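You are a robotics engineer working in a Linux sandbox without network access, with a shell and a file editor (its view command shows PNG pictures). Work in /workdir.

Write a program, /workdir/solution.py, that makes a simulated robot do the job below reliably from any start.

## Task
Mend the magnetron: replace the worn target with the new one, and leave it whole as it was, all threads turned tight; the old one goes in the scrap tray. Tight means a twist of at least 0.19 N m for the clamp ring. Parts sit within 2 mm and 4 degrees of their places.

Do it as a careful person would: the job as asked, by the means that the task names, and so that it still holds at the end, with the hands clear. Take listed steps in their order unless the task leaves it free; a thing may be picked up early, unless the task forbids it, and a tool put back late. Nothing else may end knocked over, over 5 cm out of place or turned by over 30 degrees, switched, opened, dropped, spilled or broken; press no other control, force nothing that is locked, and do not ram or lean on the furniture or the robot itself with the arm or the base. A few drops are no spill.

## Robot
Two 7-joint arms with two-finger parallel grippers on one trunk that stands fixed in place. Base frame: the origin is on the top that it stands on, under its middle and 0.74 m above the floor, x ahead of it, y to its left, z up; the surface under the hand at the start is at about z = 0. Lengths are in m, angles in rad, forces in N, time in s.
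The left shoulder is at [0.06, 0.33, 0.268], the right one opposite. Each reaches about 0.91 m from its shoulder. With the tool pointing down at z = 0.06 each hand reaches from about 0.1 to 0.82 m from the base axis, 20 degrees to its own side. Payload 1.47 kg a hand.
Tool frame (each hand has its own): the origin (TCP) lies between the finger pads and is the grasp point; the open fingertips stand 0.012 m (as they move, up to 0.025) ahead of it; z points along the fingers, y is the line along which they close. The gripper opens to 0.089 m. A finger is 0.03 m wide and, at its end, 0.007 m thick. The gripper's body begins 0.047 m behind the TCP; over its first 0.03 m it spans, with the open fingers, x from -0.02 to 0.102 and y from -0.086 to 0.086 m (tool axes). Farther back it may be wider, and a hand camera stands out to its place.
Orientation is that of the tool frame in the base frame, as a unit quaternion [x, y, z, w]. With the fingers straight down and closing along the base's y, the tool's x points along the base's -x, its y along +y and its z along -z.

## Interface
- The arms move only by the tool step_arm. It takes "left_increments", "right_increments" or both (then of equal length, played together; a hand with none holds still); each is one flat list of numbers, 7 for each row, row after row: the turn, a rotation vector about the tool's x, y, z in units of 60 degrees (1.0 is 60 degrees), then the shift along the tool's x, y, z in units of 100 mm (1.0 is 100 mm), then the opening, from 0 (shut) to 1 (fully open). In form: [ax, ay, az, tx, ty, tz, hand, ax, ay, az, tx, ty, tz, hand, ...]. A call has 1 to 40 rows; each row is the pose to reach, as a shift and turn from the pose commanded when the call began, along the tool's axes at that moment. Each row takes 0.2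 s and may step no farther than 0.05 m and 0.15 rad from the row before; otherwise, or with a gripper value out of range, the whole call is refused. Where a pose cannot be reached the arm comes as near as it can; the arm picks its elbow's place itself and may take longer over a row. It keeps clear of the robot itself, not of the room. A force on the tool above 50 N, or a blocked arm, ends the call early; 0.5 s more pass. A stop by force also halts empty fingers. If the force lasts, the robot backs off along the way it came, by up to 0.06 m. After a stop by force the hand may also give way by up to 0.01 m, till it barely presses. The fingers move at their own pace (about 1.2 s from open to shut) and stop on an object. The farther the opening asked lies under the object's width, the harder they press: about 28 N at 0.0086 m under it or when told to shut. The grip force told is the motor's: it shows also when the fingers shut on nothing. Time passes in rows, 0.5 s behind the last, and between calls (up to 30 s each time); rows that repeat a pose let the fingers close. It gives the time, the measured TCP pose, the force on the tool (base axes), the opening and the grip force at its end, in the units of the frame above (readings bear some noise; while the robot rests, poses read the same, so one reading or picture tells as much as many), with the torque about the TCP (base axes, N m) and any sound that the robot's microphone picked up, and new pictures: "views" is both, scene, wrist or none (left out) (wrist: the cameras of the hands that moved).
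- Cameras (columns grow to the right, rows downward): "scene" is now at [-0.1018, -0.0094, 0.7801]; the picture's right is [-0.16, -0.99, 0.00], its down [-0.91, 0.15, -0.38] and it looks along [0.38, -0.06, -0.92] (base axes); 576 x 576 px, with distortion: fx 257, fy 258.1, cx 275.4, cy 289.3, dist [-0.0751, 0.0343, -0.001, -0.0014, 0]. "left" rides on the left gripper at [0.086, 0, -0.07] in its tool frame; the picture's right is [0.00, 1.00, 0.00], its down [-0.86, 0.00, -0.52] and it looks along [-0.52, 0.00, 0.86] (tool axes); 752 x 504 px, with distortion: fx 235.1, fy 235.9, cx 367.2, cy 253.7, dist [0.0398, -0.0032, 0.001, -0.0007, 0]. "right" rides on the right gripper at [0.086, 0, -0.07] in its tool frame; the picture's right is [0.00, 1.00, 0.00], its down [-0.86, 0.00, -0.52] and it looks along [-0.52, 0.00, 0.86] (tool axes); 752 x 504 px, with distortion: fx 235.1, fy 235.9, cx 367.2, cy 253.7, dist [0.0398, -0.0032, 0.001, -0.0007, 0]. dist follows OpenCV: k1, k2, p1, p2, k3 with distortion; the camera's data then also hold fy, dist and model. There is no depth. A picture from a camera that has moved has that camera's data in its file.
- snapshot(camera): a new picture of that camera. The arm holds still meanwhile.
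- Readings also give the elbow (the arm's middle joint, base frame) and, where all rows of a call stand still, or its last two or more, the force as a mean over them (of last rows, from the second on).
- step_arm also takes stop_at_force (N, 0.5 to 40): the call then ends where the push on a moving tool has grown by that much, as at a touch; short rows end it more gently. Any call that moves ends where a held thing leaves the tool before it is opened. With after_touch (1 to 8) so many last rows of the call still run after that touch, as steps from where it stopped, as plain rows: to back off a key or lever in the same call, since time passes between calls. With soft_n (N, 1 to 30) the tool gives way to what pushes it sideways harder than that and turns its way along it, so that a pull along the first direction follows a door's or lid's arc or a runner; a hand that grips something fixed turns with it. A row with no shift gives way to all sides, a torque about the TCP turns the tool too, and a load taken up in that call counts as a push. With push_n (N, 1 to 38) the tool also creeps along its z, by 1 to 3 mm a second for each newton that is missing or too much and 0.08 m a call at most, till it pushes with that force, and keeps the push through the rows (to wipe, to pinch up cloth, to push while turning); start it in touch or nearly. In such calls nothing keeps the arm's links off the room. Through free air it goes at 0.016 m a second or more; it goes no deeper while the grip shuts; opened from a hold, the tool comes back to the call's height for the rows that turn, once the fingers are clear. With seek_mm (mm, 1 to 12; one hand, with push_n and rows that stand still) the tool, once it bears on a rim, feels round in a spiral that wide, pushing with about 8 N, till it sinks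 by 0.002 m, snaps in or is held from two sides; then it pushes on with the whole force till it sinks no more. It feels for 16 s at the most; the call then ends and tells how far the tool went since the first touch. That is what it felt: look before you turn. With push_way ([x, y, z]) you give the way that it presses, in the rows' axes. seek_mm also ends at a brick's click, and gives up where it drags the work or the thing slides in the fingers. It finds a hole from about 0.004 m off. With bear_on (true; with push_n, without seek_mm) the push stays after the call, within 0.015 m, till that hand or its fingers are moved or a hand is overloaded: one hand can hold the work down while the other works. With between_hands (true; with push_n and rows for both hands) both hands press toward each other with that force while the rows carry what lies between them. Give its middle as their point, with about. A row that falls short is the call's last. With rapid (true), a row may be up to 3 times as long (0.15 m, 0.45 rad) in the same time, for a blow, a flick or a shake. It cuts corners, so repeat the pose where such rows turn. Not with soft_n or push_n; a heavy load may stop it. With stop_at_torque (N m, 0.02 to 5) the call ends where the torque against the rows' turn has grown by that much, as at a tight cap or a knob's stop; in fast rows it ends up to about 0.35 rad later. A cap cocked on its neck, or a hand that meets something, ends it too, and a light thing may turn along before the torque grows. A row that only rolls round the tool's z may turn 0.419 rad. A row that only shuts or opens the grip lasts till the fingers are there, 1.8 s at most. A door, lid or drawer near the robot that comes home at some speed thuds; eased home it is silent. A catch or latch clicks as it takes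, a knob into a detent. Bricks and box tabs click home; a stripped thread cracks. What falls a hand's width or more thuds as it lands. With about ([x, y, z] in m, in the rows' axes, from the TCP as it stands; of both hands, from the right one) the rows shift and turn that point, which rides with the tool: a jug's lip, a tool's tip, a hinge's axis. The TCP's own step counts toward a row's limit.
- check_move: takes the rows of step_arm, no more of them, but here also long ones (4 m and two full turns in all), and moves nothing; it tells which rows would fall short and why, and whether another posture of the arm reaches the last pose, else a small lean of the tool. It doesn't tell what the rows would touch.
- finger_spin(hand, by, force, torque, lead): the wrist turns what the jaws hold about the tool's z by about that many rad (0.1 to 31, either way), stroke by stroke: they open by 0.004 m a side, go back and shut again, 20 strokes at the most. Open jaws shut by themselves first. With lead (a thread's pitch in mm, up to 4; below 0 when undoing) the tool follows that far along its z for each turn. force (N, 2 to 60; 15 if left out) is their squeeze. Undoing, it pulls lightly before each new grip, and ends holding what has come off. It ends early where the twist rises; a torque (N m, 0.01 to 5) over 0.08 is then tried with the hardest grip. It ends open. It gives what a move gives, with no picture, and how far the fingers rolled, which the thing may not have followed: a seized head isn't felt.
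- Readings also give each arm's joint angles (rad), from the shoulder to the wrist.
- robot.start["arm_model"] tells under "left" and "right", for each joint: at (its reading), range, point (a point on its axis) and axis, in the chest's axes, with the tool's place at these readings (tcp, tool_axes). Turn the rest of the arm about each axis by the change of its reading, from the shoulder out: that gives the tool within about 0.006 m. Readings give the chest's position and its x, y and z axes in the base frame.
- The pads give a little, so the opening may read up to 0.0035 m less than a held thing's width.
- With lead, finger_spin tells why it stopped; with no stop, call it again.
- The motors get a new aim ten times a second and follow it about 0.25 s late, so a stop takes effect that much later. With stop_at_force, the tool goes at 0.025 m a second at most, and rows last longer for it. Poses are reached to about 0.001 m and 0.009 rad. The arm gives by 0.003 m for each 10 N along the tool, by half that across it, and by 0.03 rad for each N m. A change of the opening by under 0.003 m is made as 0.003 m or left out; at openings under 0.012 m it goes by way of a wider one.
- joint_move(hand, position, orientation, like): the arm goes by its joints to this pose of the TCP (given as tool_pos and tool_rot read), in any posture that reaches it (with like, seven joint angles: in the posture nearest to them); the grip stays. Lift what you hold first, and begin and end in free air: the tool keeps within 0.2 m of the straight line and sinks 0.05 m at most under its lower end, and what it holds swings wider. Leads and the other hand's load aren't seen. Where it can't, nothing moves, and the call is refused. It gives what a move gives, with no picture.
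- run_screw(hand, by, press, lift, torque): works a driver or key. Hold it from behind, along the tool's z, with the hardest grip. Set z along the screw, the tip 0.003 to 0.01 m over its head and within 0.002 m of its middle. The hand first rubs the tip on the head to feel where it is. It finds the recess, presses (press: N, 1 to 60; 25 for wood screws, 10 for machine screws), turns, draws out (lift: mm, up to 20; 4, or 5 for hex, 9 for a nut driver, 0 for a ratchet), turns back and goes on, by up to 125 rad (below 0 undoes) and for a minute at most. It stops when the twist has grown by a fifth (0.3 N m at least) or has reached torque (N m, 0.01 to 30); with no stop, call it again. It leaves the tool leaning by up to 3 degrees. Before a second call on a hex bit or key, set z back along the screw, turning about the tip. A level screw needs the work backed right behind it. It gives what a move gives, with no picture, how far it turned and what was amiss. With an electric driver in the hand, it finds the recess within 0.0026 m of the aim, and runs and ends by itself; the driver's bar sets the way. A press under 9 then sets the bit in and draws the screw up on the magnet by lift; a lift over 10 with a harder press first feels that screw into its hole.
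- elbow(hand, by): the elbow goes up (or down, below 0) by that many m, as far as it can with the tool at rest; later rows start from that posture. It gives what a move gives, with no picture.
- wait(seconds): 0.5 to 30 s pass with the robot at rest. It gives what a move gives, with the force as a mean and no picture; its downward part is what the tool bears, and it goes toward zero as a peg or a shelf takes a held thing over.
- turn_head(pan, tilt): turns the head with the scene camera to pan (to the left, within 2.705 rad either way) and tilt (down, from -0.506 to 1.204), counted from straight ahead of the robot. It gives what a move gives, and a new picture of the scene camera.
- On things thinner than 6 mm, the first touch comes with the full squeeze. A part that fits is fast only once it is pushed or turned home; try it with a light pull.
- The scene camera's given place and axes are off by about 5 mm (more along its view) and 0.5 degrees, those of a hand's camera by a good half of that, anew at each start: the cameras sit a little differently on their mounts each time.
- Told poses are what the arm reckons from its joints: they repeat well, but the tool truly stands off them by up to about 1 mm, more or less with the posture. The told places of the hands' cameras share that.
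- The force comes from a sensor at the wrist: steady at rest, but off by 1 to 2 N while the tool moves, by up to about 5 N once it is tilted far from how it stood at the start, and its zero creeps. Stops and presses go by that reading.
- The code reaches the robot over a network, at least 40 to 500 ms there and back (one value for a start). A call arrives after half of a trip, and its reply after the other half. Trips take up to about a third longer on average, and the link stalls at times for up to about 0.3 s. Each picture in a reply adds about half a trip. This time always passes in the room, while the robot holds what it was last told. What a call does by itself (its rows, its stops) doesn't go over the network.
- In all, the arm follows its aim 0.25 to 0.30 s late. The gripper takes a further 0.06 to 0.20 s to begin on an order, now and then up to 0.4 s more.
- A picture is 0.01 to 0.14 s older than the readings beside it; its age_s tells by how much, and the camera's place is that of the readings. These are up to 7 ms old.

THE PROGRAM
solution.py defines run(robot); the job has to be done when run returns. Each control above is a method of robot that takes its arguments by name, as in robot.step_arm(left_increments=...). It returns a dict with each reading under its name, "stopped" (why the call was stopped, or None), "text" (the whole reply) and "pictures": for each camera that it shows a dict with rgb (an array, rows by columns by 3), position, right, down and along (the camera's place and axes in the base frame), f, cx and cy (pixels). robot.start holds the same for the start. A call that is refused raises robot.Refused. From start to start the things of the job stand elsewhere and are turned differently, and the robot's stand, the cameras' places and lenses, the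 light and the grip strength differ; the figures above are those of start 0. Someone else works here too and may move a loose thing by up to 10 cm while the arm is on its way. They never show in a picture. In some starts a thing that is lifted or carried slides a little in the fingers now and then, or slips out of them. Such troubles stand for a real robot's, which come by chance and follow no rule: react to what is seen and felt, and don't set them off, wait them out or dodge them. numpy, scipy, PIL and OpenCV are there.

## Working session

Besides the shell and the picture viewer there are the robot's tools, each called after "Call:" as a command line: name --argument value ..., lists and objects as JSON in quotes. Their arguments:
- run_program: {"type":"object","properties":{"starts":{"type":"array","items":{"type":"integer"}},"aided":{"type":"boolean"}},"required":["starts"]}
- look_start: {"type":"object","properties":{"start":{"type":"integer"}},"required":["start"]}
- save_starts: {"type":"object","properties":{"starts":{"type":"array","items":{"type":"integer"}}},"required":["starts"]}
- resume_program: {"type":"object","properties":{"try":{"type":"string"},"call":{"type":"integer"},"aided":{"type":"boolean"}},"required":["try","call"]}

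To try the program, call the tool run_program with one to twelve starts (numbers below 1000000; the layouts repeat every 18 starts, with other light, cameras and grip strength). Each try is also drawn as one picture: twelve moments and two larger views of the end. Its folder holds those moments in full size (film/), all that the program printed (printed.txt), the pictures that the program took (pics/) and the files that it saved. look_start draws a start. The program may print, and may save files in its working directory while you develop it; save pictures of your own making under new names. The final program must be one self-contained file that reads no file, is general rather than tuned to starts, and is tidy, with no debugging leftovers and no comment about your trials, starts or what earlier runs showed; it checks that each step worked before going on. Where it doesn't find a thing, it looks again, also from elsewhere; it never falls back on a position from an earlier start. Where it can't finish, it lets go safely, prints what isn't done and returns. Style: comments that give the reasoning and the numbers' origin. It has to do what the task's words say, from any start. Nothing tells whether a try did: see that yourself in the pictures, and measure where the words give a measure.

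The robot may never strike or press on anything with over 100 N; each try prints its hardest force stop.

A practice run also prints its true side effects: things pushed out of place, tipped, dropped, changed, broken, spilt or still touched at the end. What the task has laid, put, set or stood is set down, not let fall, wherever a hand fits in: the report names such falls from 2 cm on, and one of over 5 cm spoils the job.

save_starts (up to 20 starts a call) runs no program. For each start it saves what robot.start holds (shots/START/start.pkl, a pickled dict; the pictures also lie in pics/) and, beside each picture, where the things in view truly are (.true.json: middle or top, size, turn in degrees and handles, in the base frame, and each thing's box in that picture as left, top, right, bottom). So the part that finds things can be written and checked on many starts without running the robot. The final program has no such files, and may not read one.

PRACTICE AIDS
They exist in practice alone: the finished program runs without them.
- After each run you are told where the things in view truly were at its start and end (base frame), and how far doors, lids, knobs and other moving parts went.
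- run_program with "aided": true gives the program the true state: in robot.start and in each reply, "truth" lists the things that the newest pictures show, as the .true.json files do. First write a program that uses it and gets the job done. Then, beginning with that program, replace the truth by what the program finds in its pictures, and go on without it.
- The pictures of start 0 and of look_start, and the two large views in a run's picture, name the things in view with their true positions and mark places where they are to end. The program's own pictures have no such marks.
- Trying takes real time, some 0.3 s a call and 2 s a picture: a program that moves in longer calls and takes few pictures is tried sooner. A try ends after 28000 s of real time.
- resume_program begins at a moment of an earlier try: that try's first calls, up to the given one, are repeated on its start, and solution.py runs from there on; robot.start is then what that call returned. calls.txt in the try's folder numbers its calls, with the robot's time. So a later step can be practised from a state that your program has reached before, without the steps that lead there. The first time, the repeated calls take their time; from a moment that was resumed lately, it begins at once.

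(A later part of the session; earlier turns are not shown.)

```bash
cd /workdir && sed -n 1,430p dev/p4_job.py
```

```text
# ---------------------------------------------------------------- the job

POST = 0.018      # height of the post on which the new target lies
PITCH = 0.0012    # the ring's thread: 3 turns raise it by 3.5 mm
TIGHT = 0.29      # N m: half as much again as asked, and less than the ring comes with
# Leans at picking up and at setting down. Leaning gets the camera past what is in its way. Changing
# the lean tips a part over by a quarter turn; at either end the hand just clears the bench.
LEANS = [(lean, lean) for lean in (0.0, -0.25, 0.25, -0.5, 0.5, -0.8)]
TURNS = [(np.pi / 6, -np.pi / 3), (-np.pi / 3, np.pi / 6)]

Option = namedtuple("Option", "cost arm pose hold")


def distinct(options):
    """The five cheapest options that differ from each other in yaw or place."""
    chosen = []
    for option in sorted(options, key=lambda option: option.cost):
        pose = option.pose
        if all(abs(pose[3] - other.pose[3]) > 0.5 or apart(pose, other.pose) > 0.04 for other in chosen):
            chosen.append(option)
    return chosen[:5]


class Job:
    def __init__(self, robot):
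        self.robot = robot
        self.shield, self.ring, self.worn, self.new = self.parts = make_parts()
        self.room = Room(self.parts)
        self.arms = [Arm(robot, "left"), Arm(robot, "right")]
        self.main = None     # the arm that works at the magnetron
        self.arm = None      # the arm that is out
        self.yaws = None     # first, middle and last yaw of a stroke of the main arm's wrist there
        self.ready = False   # the magnetron has been measured
        self.views = []      # for the survey: one from each hand, then those from the head
        self.plain = None    # the head's view of the bench as it was at first
        self.glance = None   # the last close view of a loose part
        self.duds = []       # places that only seemed to hold the magnetron
        self.grips = []      # (arms, pose) of those tried, so that a second go differs from the first

    # ------------------------------------------------------------ finding things

    def scene(self, pan=0.0, before=None):
        return View(self.robot.turn_head(pan=pan, tilt=1.2)["pictures"]["scene"], before=before)

    def look_round(self):
        """Takes a view from each hand and turns both arms away."""
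        for arm in self.arms:
            # The hand is about to turn round: up over the leaflet, and back from the wall.
            with suppress(Short):
                arm.move(np.r_[min(arm.pose[0], 0.34), arm.pose[1], 0.42, arm.pose[3:]])
        views = []
        for arm in self.arms:
            arm.swing(READY)
            views.append(arm.look())
            arm.swing(FOLDING)
            arm.swing(FOLDED)
        return views

    def survey(self):
        """Finds leaflet, magnetron, tray and new target. Each call adds a view with the head turned anew."""
        self.stow()
        self.views = self.views or self.look_round()
        self.views.append(self.scene((0.0, 0.5, -0.5)[(len(self.views) - 2) % 3]))
        score, foot, angle = max(map(see_leaflet, self.views[2:]), key=lambda seen: seen[0])
        log("leaflet", score, foot, np.degrees(angle), true("leaflet"))  #DBG
        if score < 0.4:
            raise Trouble("the leaflet is not in sight")
        self.room.leaflet = Frame(foot, turn(angle * UP))
        self.room.cathode = level(self.find(self.shield, self.shield.seat - self.shield.height / 2), 0.0)
        self.note_seats()
        if not self.find_tray(self.views, [0.25, 0.0], 0.6):
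            raise Trouble("the scrap tray is not in sight")
        self.room.rest = self.find(self.new, POST)
        self.new.place, self.new.axis = self.room.rest, UP
        self.main = max(self.arms, key=lambda arm: apart(arm.base, self.room.cathode))

    def note_seats(self):
        for part in (self.shield, self.ring, self.worn):
            part.place, part.axis, part.lost = self.room.seat(part), UP, False

    def find_tray(self, views, near, reach):
        score, middle, angle = max((see_tray(view, near, reach) for view in views), key=lambda seen: seen[0])
        log("tray", score, middle, np.degrees(angle), true("scrap tray"))  #DBG
        # The tray's walls shift it by up to 8 mm in a near picture; that is no sign of a move.
        if score > 0.4 and (self.room.tray is None or apart(middle, self.room.tray.place) > 0.015):
            self.room.tray = Frame(level(middle, 0.004), turn(angle * UP))
        return score > 0.4

    def mistaken(self, view, part, place):
        """Whether a look-alike lies in that line of sight: the leaflet, the magnetron or another part.

        Seen from above, the rest's square plate also passes for a shield on its side.
        """
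        room = self.room
        if room.backdrop(view.along(place, 0.0), 0.0) > 0.02:
            return True
        spots = [(other.place + up * other.height * UP, 0.8 * other.radius + 0.004) for other in self.parts
                 for up in (0.0, 0.5) if other is not part and other.place is not None and not other.lost
                 and not (part.hole and other.mounted)]
        if room.cathode is not None and not room.crowns(place):
            spots += [(level(room.cathode, z), 0.024) for z in np.arange(0.05, 0.135, 0.01)]
        if room.rest is not None and part.grey:
            spots.append((level(room.rest, 0.005), 0.024))
        return any(apart(view.along(place, spot[2]), spot) < radius for spot, radius in spots)

    def guesses(self, part, view, tiles, axes):
        """Where the part may be, by one view. Things that merely share its colour score less than 0.25."""
        return [fit for fit in candidates(view, part, tiles, axes)
                if fit.score > 0.25 and not self.mistaken(view, part, fit.place)]

    def find(self, part, floor):
        """The place at that height that looks most like the upright part in all first views together."""
        tiles = self.room.tiles(floor)
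        places = [fit.place for view in self.views for fit in self.guesses(part, view, tiles, [UP])
                  if all(apart(fit.place, dud) > 0.03 for dud in self.duds)]
        if not places:
            raise Trouble("the %s is not in sight" % part.name)
        fits = [[match(view, part, place, 0.015, [UP], [floor])[0] for view in self.views]
                for place in places]
        best = max(fits, key=lambda fits: sum(fit.score ** 2 for fit in fits))
        log("found", part.name, [(mm(fit.place)[:2].tolist(), round(fit.score, 2)) for fit in best], true(part))  #DBG
        return np.average([fit.place for fit in best], axis=0, weights=[fit.score ** 2 for fit in best])

    def view_over(self, part, point):
        """A view from as near above a point as the hand gets, with the least in its way; or None."""
        room, plans = self.room, []
        for arm in self.arms:
            poses = np.array([np.r_[point + 0.08 * UP + back * heading(yaw), yaw, lean]
                              for yaw in arm.yaws(point, step=30)
                              for back, lean in ((0.0, 0.0), (0.0, -0.5), (0.06, 0.0), (0.06, 0.4))])
            poses[:, 2] += np.maximum(room.sunk([hand_points(pose, OPEN) for pose in poses], 0.02), 0)
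            options = []
            for pose in filter(arm.spans, poses[poses[:, 2] < point[2] + 0.25]):
                cost = 2 * np.abs(pose[:3] - point).sum() + room.hidden(point, pose, part.name)
                cost += 0.1 * abs(pose[4]) + 0.2 * arm.strain(pose) + 0.2 * (arm is not self.main)
                options.append(Option(cost, arm, pose, None))
            plans += distinct(options)
        for _, arm, pose, _ in sorted(plans, key=lambda plan: plan.cost):
            self.use(arm, point)
            arm.spread(OPEN)
            way = self.route([arm.pose], pose, OPEN, None)
            if way:
                with suppress(Short):
                    arm.travel(*way)
                return arm.look()
        return None

    def search(self, part):
        """Looks for a part that is not where it was: from the head, then closely at each likely place."""
        def misses(place):
            return np.sum(apart(place, part.misses) < 0.02)

        def promise(fit):
            # The bare cathode looks much like any of the parts, so it counts for half.
            return fit.score / (1 + room.crowns(fit.place) + 0.2 * misses(fit.place))

        room, seat = self.room, self.room.seat(part)
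        tiles = room.tiles(0.0)
        if apart(part.place, seat) < 0.12 and part.place[2] > 0.1:
            # It may have fallen on the magnetron, and a ring may have knocked the target out of it.
            tiles = np.vstack([tiles, seat - part.height / 2 * UP, level(seat, 0.125)])
            self.new.home &= part is not self.ring
        part.mounted, part.home, part.remote, part.astray = False, False, False, True
        part.misses.append(part.place)
        stuck = misses(part.place) > 2
        if stuck and part is self.worn and room.in_tray(part.place, 0.01) and part.place[2] < 0.03:
            # It has fallen where it belongs, and too near to a wall for the fingers.
            part.home, part.lost, part.astray = True, False, False
            return
        vantages = [level(part.place, 0.12)] + [np.array([0.27, y, 0.12]) for y in (-0.45, -0.15, 0.15, 0.45)]
        vantages.sort(key=lambda vantage: apart(vantage, part.place))
        self.stow()
        view, found, tried = self.scene(before=self.plain), [], []
        for look in range(15):
            found += self.guesses(part, view, tiles, stances(part, 16)) if view else []
            found = [fit for fit in found if all(apart(fit.place, place) > 0.015 for place in tried)]
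            log("   guesses", [(mm(fit.place).tolist(), round(float(fit.score), 2), round(fit.axis[2])) for fit in sorted(found, key=lambda fit: -fit.score)[:6]], true(part))  #DBG
            # The part may be hidden, so every third look is a wide one from elsewhere. After vain
            # tries at one place, the wide ones come first.
            if vantages and (stuck or not found or look % 3 == 2):
                view = self.view_over(part, vantages.pop(0))
            elif found:
                _, part.place, part.axis = max(found, key=promise)
                tried.append(part.place)
                view = self.view_over(part, part.place)
                if view and self.recognise(part, view):
                    break
            else:
                view = None
        else:
            raise Trouble("the %s is nowhere in sight" % part.name)
        part.lost = False
        # A ring at the start of its thread stands 4 mm high, and on the target 7 mm.
        height = part.place[2] - seat[2]
        if part.axis[2] > 0.99 and apart(part.place, seat) < 0.005 and -0.004 < height < 0.01:
            part.place, part.axis, part.mounted, part.astray = seat, UP, True, False

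    def recognise(self, part, view):
        """Notes how a loose part lies in a close view; tells whether it is there."""
        floor = part.floor()
        axes, floors = [part.axis], [floor - 0.01, floor, floor + 0.01]
        if part.astray:
            axes += stances(part, 24, propped=True)
            floors = [floor, 0.0, 0.012]
            if apart(part.place, self.room.cathode) < 0.1:
                floors += [0.055, 0.11, 0.125]   # the magnetron's flange, collar and top
        fit = identify(view, part, axes, floors)
        log("   sight", part.name, "%.2f" % fit.score, mm(fit.place), "tilt %.0f to %.0f" % (np.degrees(np.arccos(fit.axis[2])), np.degrees(bearing(fit.axis))), true(part))  #DBG
        dump(part, "astray" if part.astray else "sight")  #DBG
        if fit.score < part.sure or self.mistaken(view, part, fit.place):
            return False
        if part.astray:
            # A disc is the same either way up, and a view from the side doesn't tell a ring's ends apart.
            end_on = abs(fit.axis @ unit(view.place - fit.place)) > 0.5
            known = fit.axis if part.hole and end_on else part.axis if part.hole else UP
            part.axis = fit.axis if fit.axis @ known >= 0 else -fit.axis
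        self.glance = view
        self.locate(part, fit.place, floor)
        return True

    def locate(self, part, seen, floor):
        """Sets a part on what it stands on, as the line of sight is surer than the distance.

        The distance is good to 6 mm once the camera's error is known, and else to 12 mm.
        """
        arm, room, part.place = self.arm, self.room, seen
        slack, ground = 0.012 if arm.bias is None else 0.006, room.ground(seen)
        # A disc this near to the rest's middle can only be on top of its post.
        perched = not part.hole and apart(seen, room.rest) < part.radius
        floor = POST if perched else ground if part.astray else floor
        if floor > ground + 0.006 and abs(part.floor() - floor) < slack:
            part.place = self.glance.along(seen, floor + part.stature(part.axis))
        elif part.floor() < ground + slack:
            part.place = self.glance.along(seen, ground + part.stature(part.axis))
        # The other arm's camera gets its error from the first part that it sees in a known place.
        if arm.bias is None and not part.astray:
            arm.bias = (seen - part.place) @ arm.tool.axes
            log("bias of helper", mm(arm.bias))  #DBG

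    def sight(self, part):
        if not self.recognise(part, self.arm.look()):
            raise Lost(part, "is not where it was")

    def measure(self, part, near, reach):
        """The place of an upright part in the fingers or on the magnetron, or None.

        These hide its lower end, which is left out except for the shield with its faint inner edge.
        """
        view, floors = self.arm.look(), near[2] - part.height / 2 + np.arange(-0.012, 0.013, 0.004)
        fit = refine(view, part, match(view, part, near, reach, [UP], floors)[0], whole=part.grey)
        log("   measure", part.name, "%.2f" % fit.score, mm(fit.place), np.degrees(fit.axis[:2]).round(1), true(part))  #DBG
        dump(part, "measure")  #DBG
        return fit.place if fit.score > 0.35 else None

    def gauge(self):
        """Looks at the part between the fingers and notes where it sits."""
        arm = self.arm
        place = self.measure(arm.hold.part, arm.load(), 0.01)
        if place is not None:
            arm.hold = arm.hold._replace(place=arm.tool.axes.T @ (place - arm.tool.place))
            log("   hold", mm(arm.hold.place), "nominal", mm(hold_on(arm.hold.part).place))  #DBG

    # ------------------------------------------------------------ carrying things

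    def stow(self):
        """Turns the arm that is out away."""
        if self.arm:
            self.withdraw()
            self.arm.swing(FOLDING)
            self.arm.swing(FOLDED)
            self.arm = None

    def use(self, arm, place):
        """Has that arm out, in a fresh posture that faces the place.

        What an arm reaches depends on the posture that it starts from. Steered round by its tool
        alone, it would also twist at the shoulder and lean its elbow towards the mast.
        """
        posture = arm.facing(place)
        if self.arm is not arm:
            self.stow()
            arm.swing(FOLDING)
            self.arm = arm
            arm.swing(READY)
        elif not np.allclose(arm.joints[1:], READY[1:], atol=0.1):
            self.withdraw()
        if abs(arm.joints[0] - posture[0]) > 0.1:
            arm.swing(posture)

    def withdraw(self):
        """Brings the hand up before its shoulder. That also sets right an elbow that has drifted."""
        arm = self.arm
        way = self.route([arm.pose], np.r_[arm.base + [0.3, 0.0, 0.42], 0.0, 0.0], arm.opening, arm.hold)
        with suppress(Short):
            arm.move(*way or [raised(arm.pose, 0.12), np.r_[0.3, arm.pose[1], 0.36, arm.pose[3:]]])
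        arm.straighten()

    def route(self, before, goal, opening, hold, *beyond):
        """The first way from the last of some poses to the goal that the arm can follow; or None."""
        straight = (before[-1][0] + goal[0]) / 2
        for bow in [straight] + [x for x in (0.26, 0.32) if x > straight + 0.01]:
            way = self.room.way(before[-1], goal, bow, opening, hold)
            if self.arm.reaches([*before[1:], *way, *beyond]):
                return way
        return None

    def approach(self, before, low, opening, hold):
        """A way to over a pose. The reach is checked 10 mm deeper, so that the pose isn't at the limit."""
        descent = [raised(low, height) for height in (0.02, 0.0, -0.01)]
        return self.route(before, raised(low, HOVER), opening, hold, *descent)

    def rank(self, options, scrape):
        """The best few options. Each pays for the room that its hand lacks.

        The heights of things are overstated, so the hand may be allowed to scrape them by so much.
        """
        options = [option for option in options if option.arm.spans(option.pose)]
        if not options:
            return []
        hands = [hand_points(option.pose, option.hold.width + ROOMY) for option in options]
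        name = options[0].hold.part.name
        sunk = np.array([self.room.sunk(hands, margin, name) for margin in (0.003, 0.012, 0.025)])
        costs = [3.0, 1.0, 0.5] @ (sunk > 0.001) + 200 * np.maximum(sunk[0], 0)
        costs += [option.cost + option.arm.strain(option.pose) for option in options]
        return distinct(options[k]._replace(cost=costs[k]) for k in np.flatnonzero(sunk[0] < scrape + 0.001))

    def pickups(self, arm, part, lean, after):
        """Options for gripping a part where it lies. One that has fallen may lie against anything."""
        axis = squared(part.axis)
        place, options = level(part.place, part.floor() + part.stature(axis)), []
        for yaw in arm.yaws(place) if axis[2] else arm.yaws(place, bearing(axis), 90):
            for shift in (0.0, 0.007, -0.007) if part.astray and after == lean else (0.0,):
                hold = hold_on(part, axis, yaw, lean, after, shift)
                pose = pose_for(place, yaw, lean, hold.place)
                # Best is an upright hand that is out already, or one that tips a toppled part up.
                cost = 100 * abs(shift) + 0.7 * (arm is not self.arm)
                cost += (4 * abs(lean) + 3 * (axis[2] < 1)) * (after == lean)
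                cost += 3 * sum(apart(pose, other) < 0.03 and abs(np.sin(yaw - other[3])) < 0.35
                                for arms, other in self.grips if arm in arms)
                cost += 2 * sum(apart(pose, limit) < 0.03 for limit in arm.limits)
                if part.astray and self.glance:
                    # The fingers should come down on bare bench, and at a propped part's level sides.
                    tips = hand_points(pose, hold.width + ROOMY)
                    tips = tips[np.argsort(tips[:, 2])[:12]] * [1, 1, 0] + part.floor() * UP
                    cost += 3 * (1 - self.glance.share(self.glance.bench, tips))
                    cost += 6 * abs(axis[2] * part.axis @ heading(yaw + np.pi / 2))
                    cost += 5 * self.room.hidden(place, raised(pose, 0.04), part.name)
                if after == lean or (tool_axes(yaw, after) @ hold.axis)[2] > axis[2] + 0.9:
                    options.append(Option(cost, arm, pose, hold))
        return self.rank(options, 0.012 * part.astray)

    def setdowns(self, arm, hold, spots):
        """Poses for setting a part down. One left lying needs room for the hand that will stand it up."""
        options = []
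        for number, spot in enumerate(spots):
            for yaw in arm.yaws(spot):
                axis, cost = squared(tool_axes(yaw, hold.lean) @ hold.axis), 0.3 * number
                then = replace(hold.part, place=spot + hold.part.stature(axis) * UP, axis=axis, astray=False)
                if axis[2] == 0:
                    turns = [option for pair in TURNS for option in self.pickups(arm, then, *pair)]
                    cost += min([10] + [option.cost for option in turns])
                # After a deep grip the fingertips meet the ground before the part does.
                pose = pose_for(then.place, yaw, hold.lean, hold.place)
                early = np.clip(spot[2] + 0.001 - hand_points(pose, hold.width)[:, 2].min(), 0.0, 0.015)
                options.append(Option(cost, arm, raised(pose, early), hold))
        return [option.pose for option in self.rank(options, 0.0)]

    def take(self, part, arms, leans, goals):
        """Picks the part up, if one of the arms gets to it and on to one of the poses goals(arm, hold)."""
        options = [option for arm in arms for pair in leans for option in self.pickups(arm, part, *pair)]
        options.sort(key=lambda option: option.cost)
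        plans = ((option, goals(option.arm, option.hold)) for option in options)
        for (_, arm, low, hold), poses in islice(filter(lambda plan: plan[1], plans), 12):
            self.use(arm, part.place)
            arm.spread(hold.width + ROOMY)
            way = self.approach([arm.pose], low, arm.jaws, None)
            log("   plan", arm.side, "cost %.1f" % _, mm(low[:3]), np.degrees([low[3], low[4], hold.lean]).round(), "width", hold.width, bool(way))  #DBG
            if way and any(self.approach([arm.pose, *way, raised(low, 0.016)], pose, hold.width, hold)
                           for pose in poses):
                arm.travel(*way)
                self.pick(low, hold)
                return True
            self.grips.append(([arm], low))
        return False

    def fetch(self, part, arms, leans, goals):
        """Takes a part. Where no hand gets to both it and its goal, it has to go by way of the bench."""
        with suppress(Short):
            if self.take(part, arms, leans, goals):
                return
        part.remote = True
        raise Trouble("the %s is out of reach" % part.name)

    def pick(self, low, hold):
        """Takes a part up from above. A loose one may be moved, so it is looked at down to the last."""
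        arm, part = self.arm, hold.part
        self.grips.append((self.arms, low))
        for slack in (0.02, 0.008):
            foot, axis = level(part.place, part.floor()), part.axis
            if not part.mounted:
                self.sight(part)
            shift = level(part.place, part.floor()) - foot
            turned = abs(squared(part.axis) @ squared(axis)) < 0.94 or (part.hole and part.axis @ axis < 0)
            if turned or np.linalg.norm(shift) > slack:
                raise Trouble("the %s has been moved" % part.name)
            low = low + np.r_[shift, 0.0, 0.0]
            depth = part.top() - hand_points(low, arm.jaws)[:, 2].min()
            arm.travel(raised(low, depth + 0.008), stop_at_force=6)
        # Fingertips that meet the ground early will do, if they are 3 mm down the part's side.
        if arm.move(low, step=0.004, stop_at_force=5):
            if arm.pose[2] - low[2] > depth - 0.003:
                raise Lost(part, "can't be got at")
            arm.move(raised(arm.pose, 0.0005), still=1)
        arm.grip(hold._replace(place=arm.tool.axes.T @ (part.place - arm.tool.place) * [1, 0, 1]))
        self.lift()

    def lift(self):
        """Draws the gripped part 16 mm up: out of its seat, but not so high that a slip would matter."""
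        arm, part = self.arm, self.arm.hold.part
        arm.move(raised(arm.pose, 0.016), step=0.003)
        part.mounted = part.home = part.remote = False

    def hover(self, spots):
        """Carries the held part over the best of the spots; gives the pose for setting it down there."""
        arm = self.arm
        for _ in range(2):
            for low in self.setdowns(arm, arm.hold, spots):
                way = self.approach([arm.pose], low, arm.hold.width, arm.hold)
                if way:
                    arm.travel(*way)
```

```bash
cd /workdir && sed -n 430,840p dev/p4_job.py
```

```text
                    arm.travel(*way)
                    return low
            self.withdraw()
        raise Trouble("no place to set a part down is in reach")

    def put(self, spots):
        """Sets the held part down at one of the spots, and looks whether it stays."""
        arm, hold, part = self.arm, self.arm.hold, self.arm.hold.part
        low = self.hover(spots)
        try:
            # The part may hang up to 20 mm off its nominal hold; a touch beyond that is something else.
            landed = not arm.move(raised(low, 0.02), step=0.005, stop_at_force=4) and arm.touch(0.04, 1.0)
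        except Short:
            landed = False
        if not landed:
            self.room.blocked.append(low[:3])
            raise Trouble("the %s can't be set down there" % part.name)
        part.axis = squared(arm.tool.axes @ hold.axis)
        part.place = level(arm.load(), self.room.ground(arm.load()) + part.stature(part.axis))
        arm.spread(hold.width + ROOMY)
        arm.travel(raised(low, HOVER), step=0.015)
        self.sight(part)

    def parking(self, arm, part):
        """Free spots for a part. The worn target may be needed by either arm, the others by the main one."""
        return self.room.free_spots(part, self.arms if part is self.worn else [arm, self.main], part.place)

    def set_aside(self):
        self.put(self.parking(self.arm, self.arm.hold.part))

    def tidy(self, part):
        """Moves a part to a free spot, tipping it towards upright where the hand has room for that."""
        def goals(arm, hold):
            return self.setdowns(arm, hold, self.parking(arm, part))

        if not self.take(part, self.arms, LEANS if squared(part.axis)[2] == 1 else LEANS + TURNS, goals):
            raise Lost(part, "is out of both arms' reach")
        self.set_aside()
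        self.grips.pop()   # that grip has worked, and the next quarter turn may need it again
        if part.axis[2] > 0.98:
            part.axis, part.astray = UP, False

    # ------------------------------------------------------------ work at the magnetron

    def at_seat(self, part, yaw=None):
        """The pose for gripping a part on the magnetron."""
        return pose_for(self.room.seat(part), self.yaws[1] if yaw is None else yaw, 0.0, hold_on(part).place)

    def go_over(self, pose):
        """Comes over the magnetron: with a part by the low, direct way, or else from a fresh posture."""
        arm, goal = self.main, raised(pose, TRAVEL - pose[2])
        way = arm.hold and self.route([arm.pose], goal, arm.opening, arm.hold)
        if not way:
            self.use(arm, pose[:3])
            way = self.route([arm.pose], goal, arm.opening, arm.hold)
        if not way:
            raise Trouble("the %s arm finds no way to the magnetron" % arm.side)
        arm.travel(*way)

    def feel_shield(self):
        """Sets the fingertips on the shield's 10 mm wide top; gives its height over its seat."""
        arm, opening = self.main, 0.041
        top = self.room.seat(self.shield) + self.shield.height / 2 * UP
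        pose = pose_for(top, self.yaws[1], 0.0, fingertips(opening) * UP)
        arm.travel(raised(pose, 0.025))
        arm.spread(opening)
        arm.settle(raised(pose, 0.012))
        if not arm.touch(0.018):
            raise Lost(self.shield, "is not on the magnetron")
        return arm.tool.place[2] - pose[2]

    def find_stroke(self):
        """Comes over the magnetron and finds the yaws for work there.

        They keep within the wrist's own range, as beyond it the elbow would have to swing.
        """
        arm, shield = self.main, self.shield
        # At this yaw the camera and the open fingers are farthest from the other arm's base.
        best = np.sign(arm.base[1]) * np.pi / 4
        self.go_over(self.at_seat(shield, best))
        free = [yaw for yaw in arm.yaws(self.room.cathode, best, 10)
                if abs(yaw - best) < 1.25 and arm.reaches([self.at_seat(shield, yaw)])]
        if len(free) < 6:
            raise Trouble("the wrist has no room to turn at the magnetron")
        # 5 degrees at either end are left to spare.
        self.yaws = np.linspace(free[0] + np.radians(5), free[-1] - np.radians(5), 3)

    def strokes(self):
        """The turns made before each stroke: up to twice the thread's 3, in case the fingers slip."""
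        return np.arange(0, 6, np.ptp(self.yaws) / (2 * np.pi))

    def find_axis(self):
        """Finds the magnetron's axis and height in the main arm's own readings."""
        arm, shield = self.main, self.shield
        self.find_stroke()
        # The camera's error turns with the hand, so looks from two sides part it from the place.
        rows, seen = [], []
        for yaw in self.yaws[::2]:
            arm.travel(np.r_[self.room.cathode[:2], 0.18, yaw, 0.0], still=1)
            place = self.measure(shield, self.room.seat(shield), 0.025)
            if place is None:
                self.duds.append(self.room.cathode)
                raise Trouble("the magnetron is not where it seemed to be")
            rows.append(np.c_[np.eye(2), arm.tool.axes[:2, :2]])
            seen.append(place[:2])
        self.room.cathode = level(np.linalg.solve(np.vstack(rows), np.concatenate(seen)), 0.0)
        log("axis by sight", mm(self.room.cathode))  #DBG
        self.room.cathode[2] = self.feel_shield()
        # Fingers that shut on the shield draw the tool onto its axis, along their closing line.
        lines, offsets = [], []
        for yaw in self.yaws[[0, 2, 1]]:
            self.reach_for(shield, yaw)
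            arm.grip(hold_on(shield))
            lines.append(arm.tool.axes[:2, 1])
            offsets.append(lines[-1] @ arm.tool.place[:2])
            arm.spread(OPEN)
        self.room.cathode[:2] = np.linalg.lstsq(lines, offsets, rcond=None)[0]
        log("axis by touch", mm(self.room.cathode), mm(np.array(lines) @ self.room.cathode[:2] - offsets), np.degrees(self.yaws))  #DBG
        self.note_seats()
        self.learn_bias(shield)
        # A view takes 20 MB, so only the one that searches compare with is kept.
        self.ready, self.plain, self.views = True, self.views[2], []

    def off_seat(self, part):
        """Where the camera sees a mounted part, counted from its seat."""
        place = self.measure(part, self.room.seat(part), 0.012)
        if place is None:
            raise Lost(part, "is not seen on the magnetron")
        return place - self.room.seat(part)

    def learn_bias(self, part):
        """Takes the camera's error from a part that is known to be in its seat."""
        arm = self.main
        miss = self.off_seat(part) @ arm.tool.axes
        arm.bias = miss if arm.bias is None else arm.bias + miss
        log("bias", part.name, mm(arm.bias))  #DBG

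    def reach_for(self, part, yaw=None):
        """Puts the open fingers round a part on the magnetron."""
        arm, low = self.main, self.at_seat(part, yaw)
        over = raised(low, part.height - part.tips + 0.013)
        if self.arm is arm and apart(arm.pose, low) < 0.01 and abs(arm.pose[4]) < 0.1:
            arm.travel(raised(arm.pose, max(over[2] - arm.pose[2], 0.0)))
        else:
            self.go_over(low)
        arm.jaws = 2 * part.radius + ROOMY
        arm.travel(over, still=3)
        arm.travel(low, step=0.004, stop_at_force=5)

    def take_off_shield(self):
        self.reach_for(self.shield)
        self.main.grip(hold_on(self.shield))
        self.lift()
        self.set_aside()

    def take_off_ring(self):
        """Unscrews the right-hand thread stroke by stroke, with a light pull after each."""
        arm, ring = self.main, self.ring
        first, _, last = self.yaws
        self.reach_for(ring)
        if ring.home:
            self.learn_bias(ring)
        ring.home = False
        for turns in self.strokes():
            start = raised(self.at_seat(ring, first), min(turns, 3) * PITCH)
            arm.travel(start)
            arm.grip(hold_on(ring))
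            # Rising a little more than the thread does keeps the ring from falling back into it.
            arm.move(start + [0, 0, 0.0016, last - first, 0])
            if not arm.move(raised(arm.pose, 0.008), step=0.001, stop_at_force=4):
                break
            arm.spread(2 * ring.radius + 0.012)
        else:
            raise Trouble("the clamp ring doesn't come loose")
        log("ring free after", turns)  #DBG
        ring.mounted = False
        self.set_aside()

    def tray_spots(self):
        """Spots in the tray: its middle, or a little off where that is too near to a base."""
        return [self.room.tray.place + self.room.tray.axes @ [x, y, 0.0]
                for x, y in ((0, 0), (0.008, 0.02), (0.008, -0.02), (-0.008, 0.02), (-0.008, -0.02))]

    def check_tray(self):
        """The tray is loose, so it is looked for again: from the hand, or else from the head."""
        near = self.room.tray.place
        if not (self.find_tray([self.arm.look()], near, 0.12) or self.find_tray([self.scene()], near, 0.3)):
            raise Trouble("the scrap tray is not in sight")

    def scrap_worn_target(self):
        worn = self.worn
        self.fetch(worn, self.arms, LEANS, lambda arm, hold: self.setdowns(arm, hold, self.tray_spots()))
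        self.hover(self.tray_spots())
        self.check_tray()
        self.put(self.tray_spots())
        self.check_tray()
        if not self.room.in_tray(worn.place, worn.radius - 0.006):
            raise Trouble("the worn target is not in the tray")
        worn.home = True

    def offer(self, part, rim, sunk):
        """Lowers a part onto the magnetron, feels round till sunk(its height over its seat), and lets go.

        Off the axis it bears at the height "rim" over its seat.
        """
        arm, seat = self.main, self.room.seat(part)
        self.fetch(part, [arm], LEANS[:1], lambda *_: [raised(self.at_seat(part), rim)])
        self.go_over(self.at_seat(part))
        for _ in range(3):
            arm.move(raised(self.at_seat(part), rim + 0.014), step=0.01)
            self.gauge()
            low = pose_for(seat, self.yaws[1], 0.0, arm.hold.place)
            arm.settle(raised(low, rim + 0.004))
            arm.touch(rim + 0.008)
            log("   offered at", mm(arm.tool.place - low[:3]), true(part))  #DBG
            arm.move(arm.pose, still=3, push_n=5, seek_mm=3)
            arm.ease()
            log("   sought", mm(arm.tool.place - low[:3]), arm.force)  #DBG
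            self.gauge()
            log("   gap", mm(arm.load() - seat))  #DBG
            if sunk(arm.load()[2] - seat[2]):
                part.place, part.axis, part.mounted = seat, UP, True
                return arm.spread(2 * part.radius + 0.014)
        raise Trouble("the %s doesn't go into its place" % part.name)

    def held_all_round(self):
        """Whether the pocket's wall stops the target on all four sides.

        Against a wall, 3 mm build up 4 N or more; sliding on the rim takes under 2 N.
        """
        arm, middle, pushes = self.main, self.main.pose, []
        for way in circle(4):
            arm.move(middle + np.r_[0.003 * way, 0, 0], step=0.001, still=1)
            pushes.append(-arm.force @ way)
        arm.move(middle, step=0.001)
        log("   pushes", np.round(pushes, 1))  #DBG
        return min(pushes[0] + pushes[2], pushes[1] + pushes[3]) > 5

    def fit_new_target(self):
        arm, new = self.main, self.new
        self.offer(new, 0.002, lambda height: height < 0.004 and self.held_all_round())
        arm.travel(raised(arm.pose, 0.012))
        # With its foot hidden in the pocket, the target is seen up to 3.5 mm off.
        if np.linalg.norm(self.off_seat(new)) > 0.006:
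            raise Lost(new, "has left its pocket")
        new.home = True

    def tighten(self):
        """One stroke in steps of 3 degrees, reading the twist at rest; tells whether the ring is tight."""
        arm, ring = self.main, self.ring
        first, _, last = self.yaws
        arm.travel(self.at_seat(ring, last))
        free = arm.twist
        arm.grip(hold_on(ring))
        while arm.twist - free < TIGHT and arm.pose[3] > first:
            arm.move(arm.pose - [0, 0, 0, 0.05, 0], still=1)
        twist = arm.twist - free
        log("   twist", twist, true(ring))  #DBG
        print("The clamp ring takes a twist of %.2f N m." % twist)
        arm.spread(2 * ring.radius + ROOMY)
        return twist >= TIGHT

    def screw_down(self):
        """Turns the ring down stroke by stroke, slowly once it seems snug; tells whether it gets tight."""
        arm, ring = self.main, self.ring
        first, _, last = self.yaws
        for turns in self.strokes():
            start = raised(self.at_seat(ring, last), max(3 - turns, 0) * PITCH)
            arm.travel(start)
            arm.grip(hold_on(ring))
            # Sinking 1.6 mm bears on the ring with about 4 N, so that the thread catches.
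            end = start + [0, 0, -0.002, first - last, 0]
            snug = arm.move(raised(start, -0.0016), end, stop_at_torque=0.15)
            arm.spread(2 * ring.radius + 0.012)
            log("   turned", turns, snug, true(ring))  #DBG
            if snug and self.tighten():
                return True
        return False

    def fit_ring(self):
        arm, ring = self.main, self.ring
        # On the start of its thread the ring stands up to 4 mm high, on top of the target 7 mm.
        if ring.mounted:
            self.reach_for(ring)
        else:
            self.offer(ring, 0.007, lambda height: height < 0.0053)
        tight = self.screw_down()
        arm.travel(self.at_seat(ring))
        # A target on the rim of its pocket would hold the ring 2 mm high, so both are fitted again.
        if not tight or self.off_seat(ring)[2] > 0.0014:
            self.new.home = False
            raise Trouble("the clamp ring doesn't come down tight")
        ring.home = True

    def fit_shield(self):
        arm, shield, clicks = self.main, self.shield, self.main.clicks
        self.offer(shield, 0.045, lambda height: height < 0.006)
        arm.travel(raised(arm.pose, TRAVEL - arm.pose[2]), step=0.015)
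        self.feel_shield()
        # A push fit takes 35 N at the most; each millimetre adds about 2 N.
        for _ in range(25):
            if arm.clicks > clicks or arm.force[2] > 40:
                break
            arm.move(raised(arm.pose, -0.001), still=1)
        log("   pressed", arm.force, arm.clicks - clicks)  #DBG
        arm.move(raised(arm.pose, 0.03), step=0.005)
        proud = self.feel_shield()
        log("   shield proud by", mm(proud))  #DBG
        arm.travel(raised(arm.pose, 0.04))
        # Till it clicks, the shield stands 1.2 mm proud. Once clicked, it has the task's 2 mm.
        if proud > (0.002 if arm.clicks > clicks else 0.0006):
            raise Trouble("the shield doesn't click home")
        print("The shield is home, within %.1f mm of its old height." % abs(1000 * proud))
        shield.home = True

    # ------------------------------------------------------------ the order of work

    def step(self):
        """Does what the state of the parts calls for."""
        shield, ring, worn, new = self.parts
        lost = [part for part in self.parts if part.lost]
        misplaced = [part for part in self.parts if part.astray or part.remote]
        log("==", [(part.name, "".join(k[0] for k in ("mounted", "home", "lost", "astray", "remote") if getattr(part, k))) for part in self.parts])  #DBG
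        if not self.ready:
            self.survey()
            self.find_axis()
        elif lost:
            self.search(lost[0])
        elif misplaced:
            self.tidy(misplaced[0])
        elif shield.mounted:
            self.take_off_shield()
        elif ring.mounted and not new.home:
            self.take_off_ring()
        elif not worn.home:
            self.scrap_worn_target()
        elif not new.home:
            self.fit_new_target()
        elif not ring.home:
            self.fit_ring()
        else:
            self.fit_shield()

    def back_off(self):
        """Frees the hand: it lets go of what is mounted, rises, and sets down what it still holds."""
        arm = self.arm
        if not arm.hold or arm.hold.part.mounted:
            arm.spread(max(arm.opening, arm.jaws) + 0.012)
        with suppress(Short):
            arm.move(raised(arm.pose, np.clip(TRAVEL - arm.pose[2], 0.0, 0.07)), step=0.012)
        if arm.hold:
            self.set_aside()
        self.withdraw()

    def work(self):
        """Steps on till all parts are home. The job itself has 7 steps; the rest are for troubles."""
        troubles, upset = Counter(), False
        for _ in range(80):
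            try:
                if upset and self.arm:
                    self.back_off()
                upset = False
                if all(part.home for part in self.parts):
                    return self.withdraw()
                self.step()
            except (Trouble, self.robot.Refused) as trouble:
                log("!! TROUBLE", repr(trouble), true(trouble.part) if isinstance(trouble, Lost) else "")  #DBG
                print("Trouble: %s." % trouble)
                upset = True
                if isinstance(trouble, Lost):
                    trouble.part.lost = True
                troubles[str(trouble)] += 1
                if troubles[str(trouble)] == 8:
                    raise
        raise Trouble("too much has gone wrong")

    def lower_anywhere(self):
        """Lets go of the held part on the bench, as near to a free spot as the arm gets."""
        arm = self.arm
        for spot in self.parking(arm, arm.hold.part)[:1]:
            with suppress(Short):
                goal = np.r_[level(spot, TRAVEL), arm.pose[3:]]
                arm.move(*self.room.way(arm.pose, goal, spot[0], arm.opening, arm.hold))
        if arm.touch(arm.pose[2], 1.0):
            arm.spread(arm.hold.width + ROOMY)

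    def give_up(self):
        """Leaves the hand empty and clear."""
        for _ in range(2):
            with suppress(Trouble, self.robot.Refused):
                return self.back_off()
            with suppress(Trouble, self.robot.Refused):
                if self.arm.hold:
                    self.lower_anywhere()


def run(robot):
    job = Job(robot)
    debug(robot, job)  #DBG
    try:
        job.work()
    except Exception as trouble:   # whatever ends the work, the hand has to let go safely
        import traceback; traceback.print_exc()  #DBG
        if job.arm:
            job.give_up()
        tasks = [(job.worn, "scrapping the worn target"), (job.new, "fitting the new target"),
                 (job.ring, "tightening the clamp ring on it"), (job.shield, "pressing the shield home")]
        undone = [task for part, task in tasks if not (part.home and (job.new.home or part is job.worn))]
        print("Stopped: %s. Not done: %s." % (trouble, ", ".join(undone) or "clearing the hand"))
```

```bash
cd /workdir && ls runs/041_start7019 runs/041_start7019/film | head -80; grep -nE "TROUBLE|==|tray|inject|DROP|drop" runs/041_start7019/log.txt | cut -c1-260 | head -120
```

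```text
runs/041_start7019:
calls.txt
dump_030.pkl
dump_032.pkl
dump_053.pkl
dump_067.pkl
dump_076.pkl
dump_150.pkl
dump_159.pkl
dump_161.pkl
dump_172.pkl
dump_181.pkl
dump_183.pkl
dump_194.pkl
dump_289.pkl
dump_403.pkl
dump_412.pkl
dump_414.pkl
dump_444.pkl
dump_453.pkl
dump_455.pkl
dump_475.pkl
dump_484.pkl
dump_486.pkl
dump_506.pkl
dump_515.pkl
dump_517.pkl
dump_579.pkl
dump_592.pkl
dump_594.pkl
dump_656.pkl
dump_665.pkl
dump_667.pkl
dump_729.pkl
dump_738.pkl
dump_740.pkl
dump_802.pkl
dump_811.pkl
dump_813.pkl
dump_875.pkl
dump_884.pkl
dump_886.pkl
film
film.png
log.txt
pics
printed.txt
solution.py

runs/041_start7019/film:
00_0s.png
01_47s.png
02_126s.png
03_203s.png
04_310s.png
05_468s.png
06_692s.png
07_811s.png
08_927s.png
09_1122s.png
10_1398s.png
11_1586s.png
1:== [('shield', 'mh'), ('clamp ring', 'mh'), ('worn target', 'm'), ('new target', '')]
15:tray 0.9755800366401672 [0.198 0.436 0.   ] 0.0 TRUE@-6 [0.19, 0.44, 0.011] yaw -90.0 tilt 0
65:== [('shield', 'mh'), ('clamp ring', 'mh'), ('worn target', 'm'), ('new target', '')]
81:== [('shield', ''), ('clamp ring', 'mh'), ('worn target', 'm'), ('new target', '')]
151:!! TROUBLE Lost('the clamp ring slipped out of the fingers') TRUE@0 [0.221, -0.039, 0.009] yaw -146.0 tilt 180
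157:== [('shield', ''), ('clamp ring', 'l'), ('worn target', 'm'), ('new target', '')]
173:== [('shield', ''), ('clamp ring', 'a'), ('worn target', 'm'), ('new target', '')]
200:== [('shield', ''), ('clamp ring', 'a'), ('worn target', 'm'), ('new target', '')]
227:== [('shield', ''), ('clamp ring', ''), ('worn target', 'm'), ('new target', '')]
251:!! TROUBLE Lost('the worn target slipped out of the fingers') TRUE@0 [0.147, 0.397, 0.019] yaw -60.0 tilt 40
257:== [('shield', ''), ('clamp ring', ''), ('worn target', 'l'), ('new target', '')]
330:== [('shield', ''), ('clamp ring', ''), ('worn target', 'a'), ('new target', '')]
415:!! TROUBLE Lost("the worn target is out of both arms' reach") TRUE@0 [0.153, 0.397, 0.018] yaw -56.0 tilt 31
421:== [('shield', ''), ('clamp ring', ''), ('worn target', 'la'), ('new target', '')]
461:== [('shield', ''), ('clamp ring', ''), ('worn target', 'a'), ('new target', '')]
489:!! TROUBLE Lost('the worn target slipped out of the fingers') TRUE@0 [0.271, 0.216, 0.009] yaw 87.0 tilt 0
495:== [('shield', ''), ('clamp ring', ''), ('worn target', 'la'), ('new target', '')]
511:== [('shield', ''), ('clamp ring', ''), ('worn target', 'a'), ('new target', '')]
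528:!! TROUBLE Lost("the worn target can't be got at") TRUE@0 [0.271, 0.217, 0.009] yaw 87.0 tilt 0
534:== [('shield', ''), ('clamp ring', ''), ('worn target', 'la'), ('new target', '')]
550:== [('shield', ''), ('clamp ring', ''), ('worn target', 'a'), ('new target', '')]
567:!! TROUBLE Lost("the worn target can't be got at") TRUE@0 [0.27, 0.218, 0.009] yaw 86.0 tilt 0
573:== [('shield', ''), ('clamp ring', ''), ('worn target', 'la'), ('new target', '')]
589:== [('shield', ''), ('clamp ring', ''), ('worn target', 'a'), ('new target', '')]
606:!! TROUBLE Lost("the worn target can't be got at") TRUE@0 [0.269, 0.219, 0.009] yaw 86.0 tilt 0
612:== [('shield', ''), ('clamp ring', ''), ('worn target', 'la'), ('new target', '')]
675:== [('shield', ''), ('clamp ring', ''), ('worn target', 'a'), ('new target', '')]
697:!! TROUBLE Lost("the worn target can't be got at") TRUE@0 [0.27, 0.22, 0.009] yaw 86.0 tilt 0
703:== [('shield', ''), ('clamp ring', ''), ('worn target', 'la'), ('new target', '')]
766:== [('shield', ''), ('clamp ring', ''), ('worn target', 'a'), ('new target', '')]
783:!! TROUBLE Lost("the worn target can't be got at") TRUE@0 [0.269, 0.222, 0.009] yaw 86.0 tilt 0
789:== [('shield', ''), ('clamp ring', ''), ('worn target', 'la'), ('new target', '')]
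852:== [('shield', ''), ('clamp ring', ''), ('worn target', 'a'), ('new target', '')]
869:!! TROUBLE Lost("the worn target can't be got at") TRUE@0 [0.268, 0.223, 0.009] yaw 85.0 tilt 0
875:== [('shield', ''), ('clamp ring', ''), ('worn target', 'la'), ('new target', '')]
938:== [('shield', ''), ('clamp ring', ''), ('worn target', 'a'), ('new target', '')]
955:!! TROUBLE Lost("the worn target can't be got at") TRUE@0 [0.268, 0.223, 0.009] yaw 85.0 tilt 0
961:== [('shield', ''), ('clamp ring', ''), ('worn target', 'la'), ('new target', '')]
1024:== [('shield', ''), ('clamp ring', ''), ('worn target', 'a'), ('new target', '')]
1041:!! TROUBLE Lost("the worn target can't be got at") TRUE@0 [0.266, 0.222, 0.009] yaw 84.0 tilt 0
```

```bash
cd /workdir && cat dev/build.py dev/ed.py dev/brief.sh; ls dev
```

```text
import sys
parts=[open('/workdir/dev/%s.py'%n).read() for n in ('p0_head','p1_view','p2_find','p3_arm','p4_job')]
if len(sys.argv)>1 and sys.argv[1]=='final':
    s=''.join(l for l in ''.join(parts).splitlines(True) if not l.rstrip().endswith('#DBG'))
else:
    dbg=open('/workdir/dev/dbg.py').read()
    if len(sys.argv)>1: dbg=dbg.replace('FAULTS = 0','FAULTS = '+sys.argv[1])
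    s=parts[0]+dbg+''.join(parts[1:])
compile(s,'solution.py','exec')
open('/workdir/solution.py','w').write(s)
def sub(f,a,b,n=1):
    s=open(f).read(); assert a in s,(f,a); open(f,'w').write(s.replace(a,b) if n==0 else s.replace(a,b,n))
def block(f,start,end,new):
    s=open(f).read(); a=s.index(start); b=s.index(end,a+1) if end else len(s); open(f,'w').write(s[:a]+new+s[b:])
p0,p1,p2,p3,p4=['/workdir/dev/%s.py'%n for n in ('p0_head','p1_view','p2_find','p3_arm','p4_job')]
#!/bin/bash
for d in "$@"; do echo "#### $d $(tail -1 $d/calls.txt) $(grep -h Stopped $d/printed.txt)"; grep '^!! TROUBLE\|^FAULT\|twist\|pressed' $d/log.txt | cut -c1-${W:-150} | sed 's/!! TROUBLE //' | head -${N:-25}; done
base.py
brief.sh
build.py
crops.py
dbg.py
e1.py
e10.py
e2.py
e3.py
e4.py
e5.py
e6.py
e7.py
e8.py
e9.py
ed.py
exp_drop.py
exp_geo.py
final_a.py
final_b.py
final_c.py
final_d.py
fk.py
kin0.py
lint.py
m4004.png
mem.log
memwatch.sh
mont.py
off.py
p0_head.py
p1_view.py
p2_find.py
p3_arm.py
p4_job.py
shield_close.png
sum.sh
t_cover.py
t_eval.py
t_evalshow.py
t_fail.py
t_lib.py
t_mem.py
t_mem2.py
t_post.py
t_rest.py
t_survey.py
v1
v2
```

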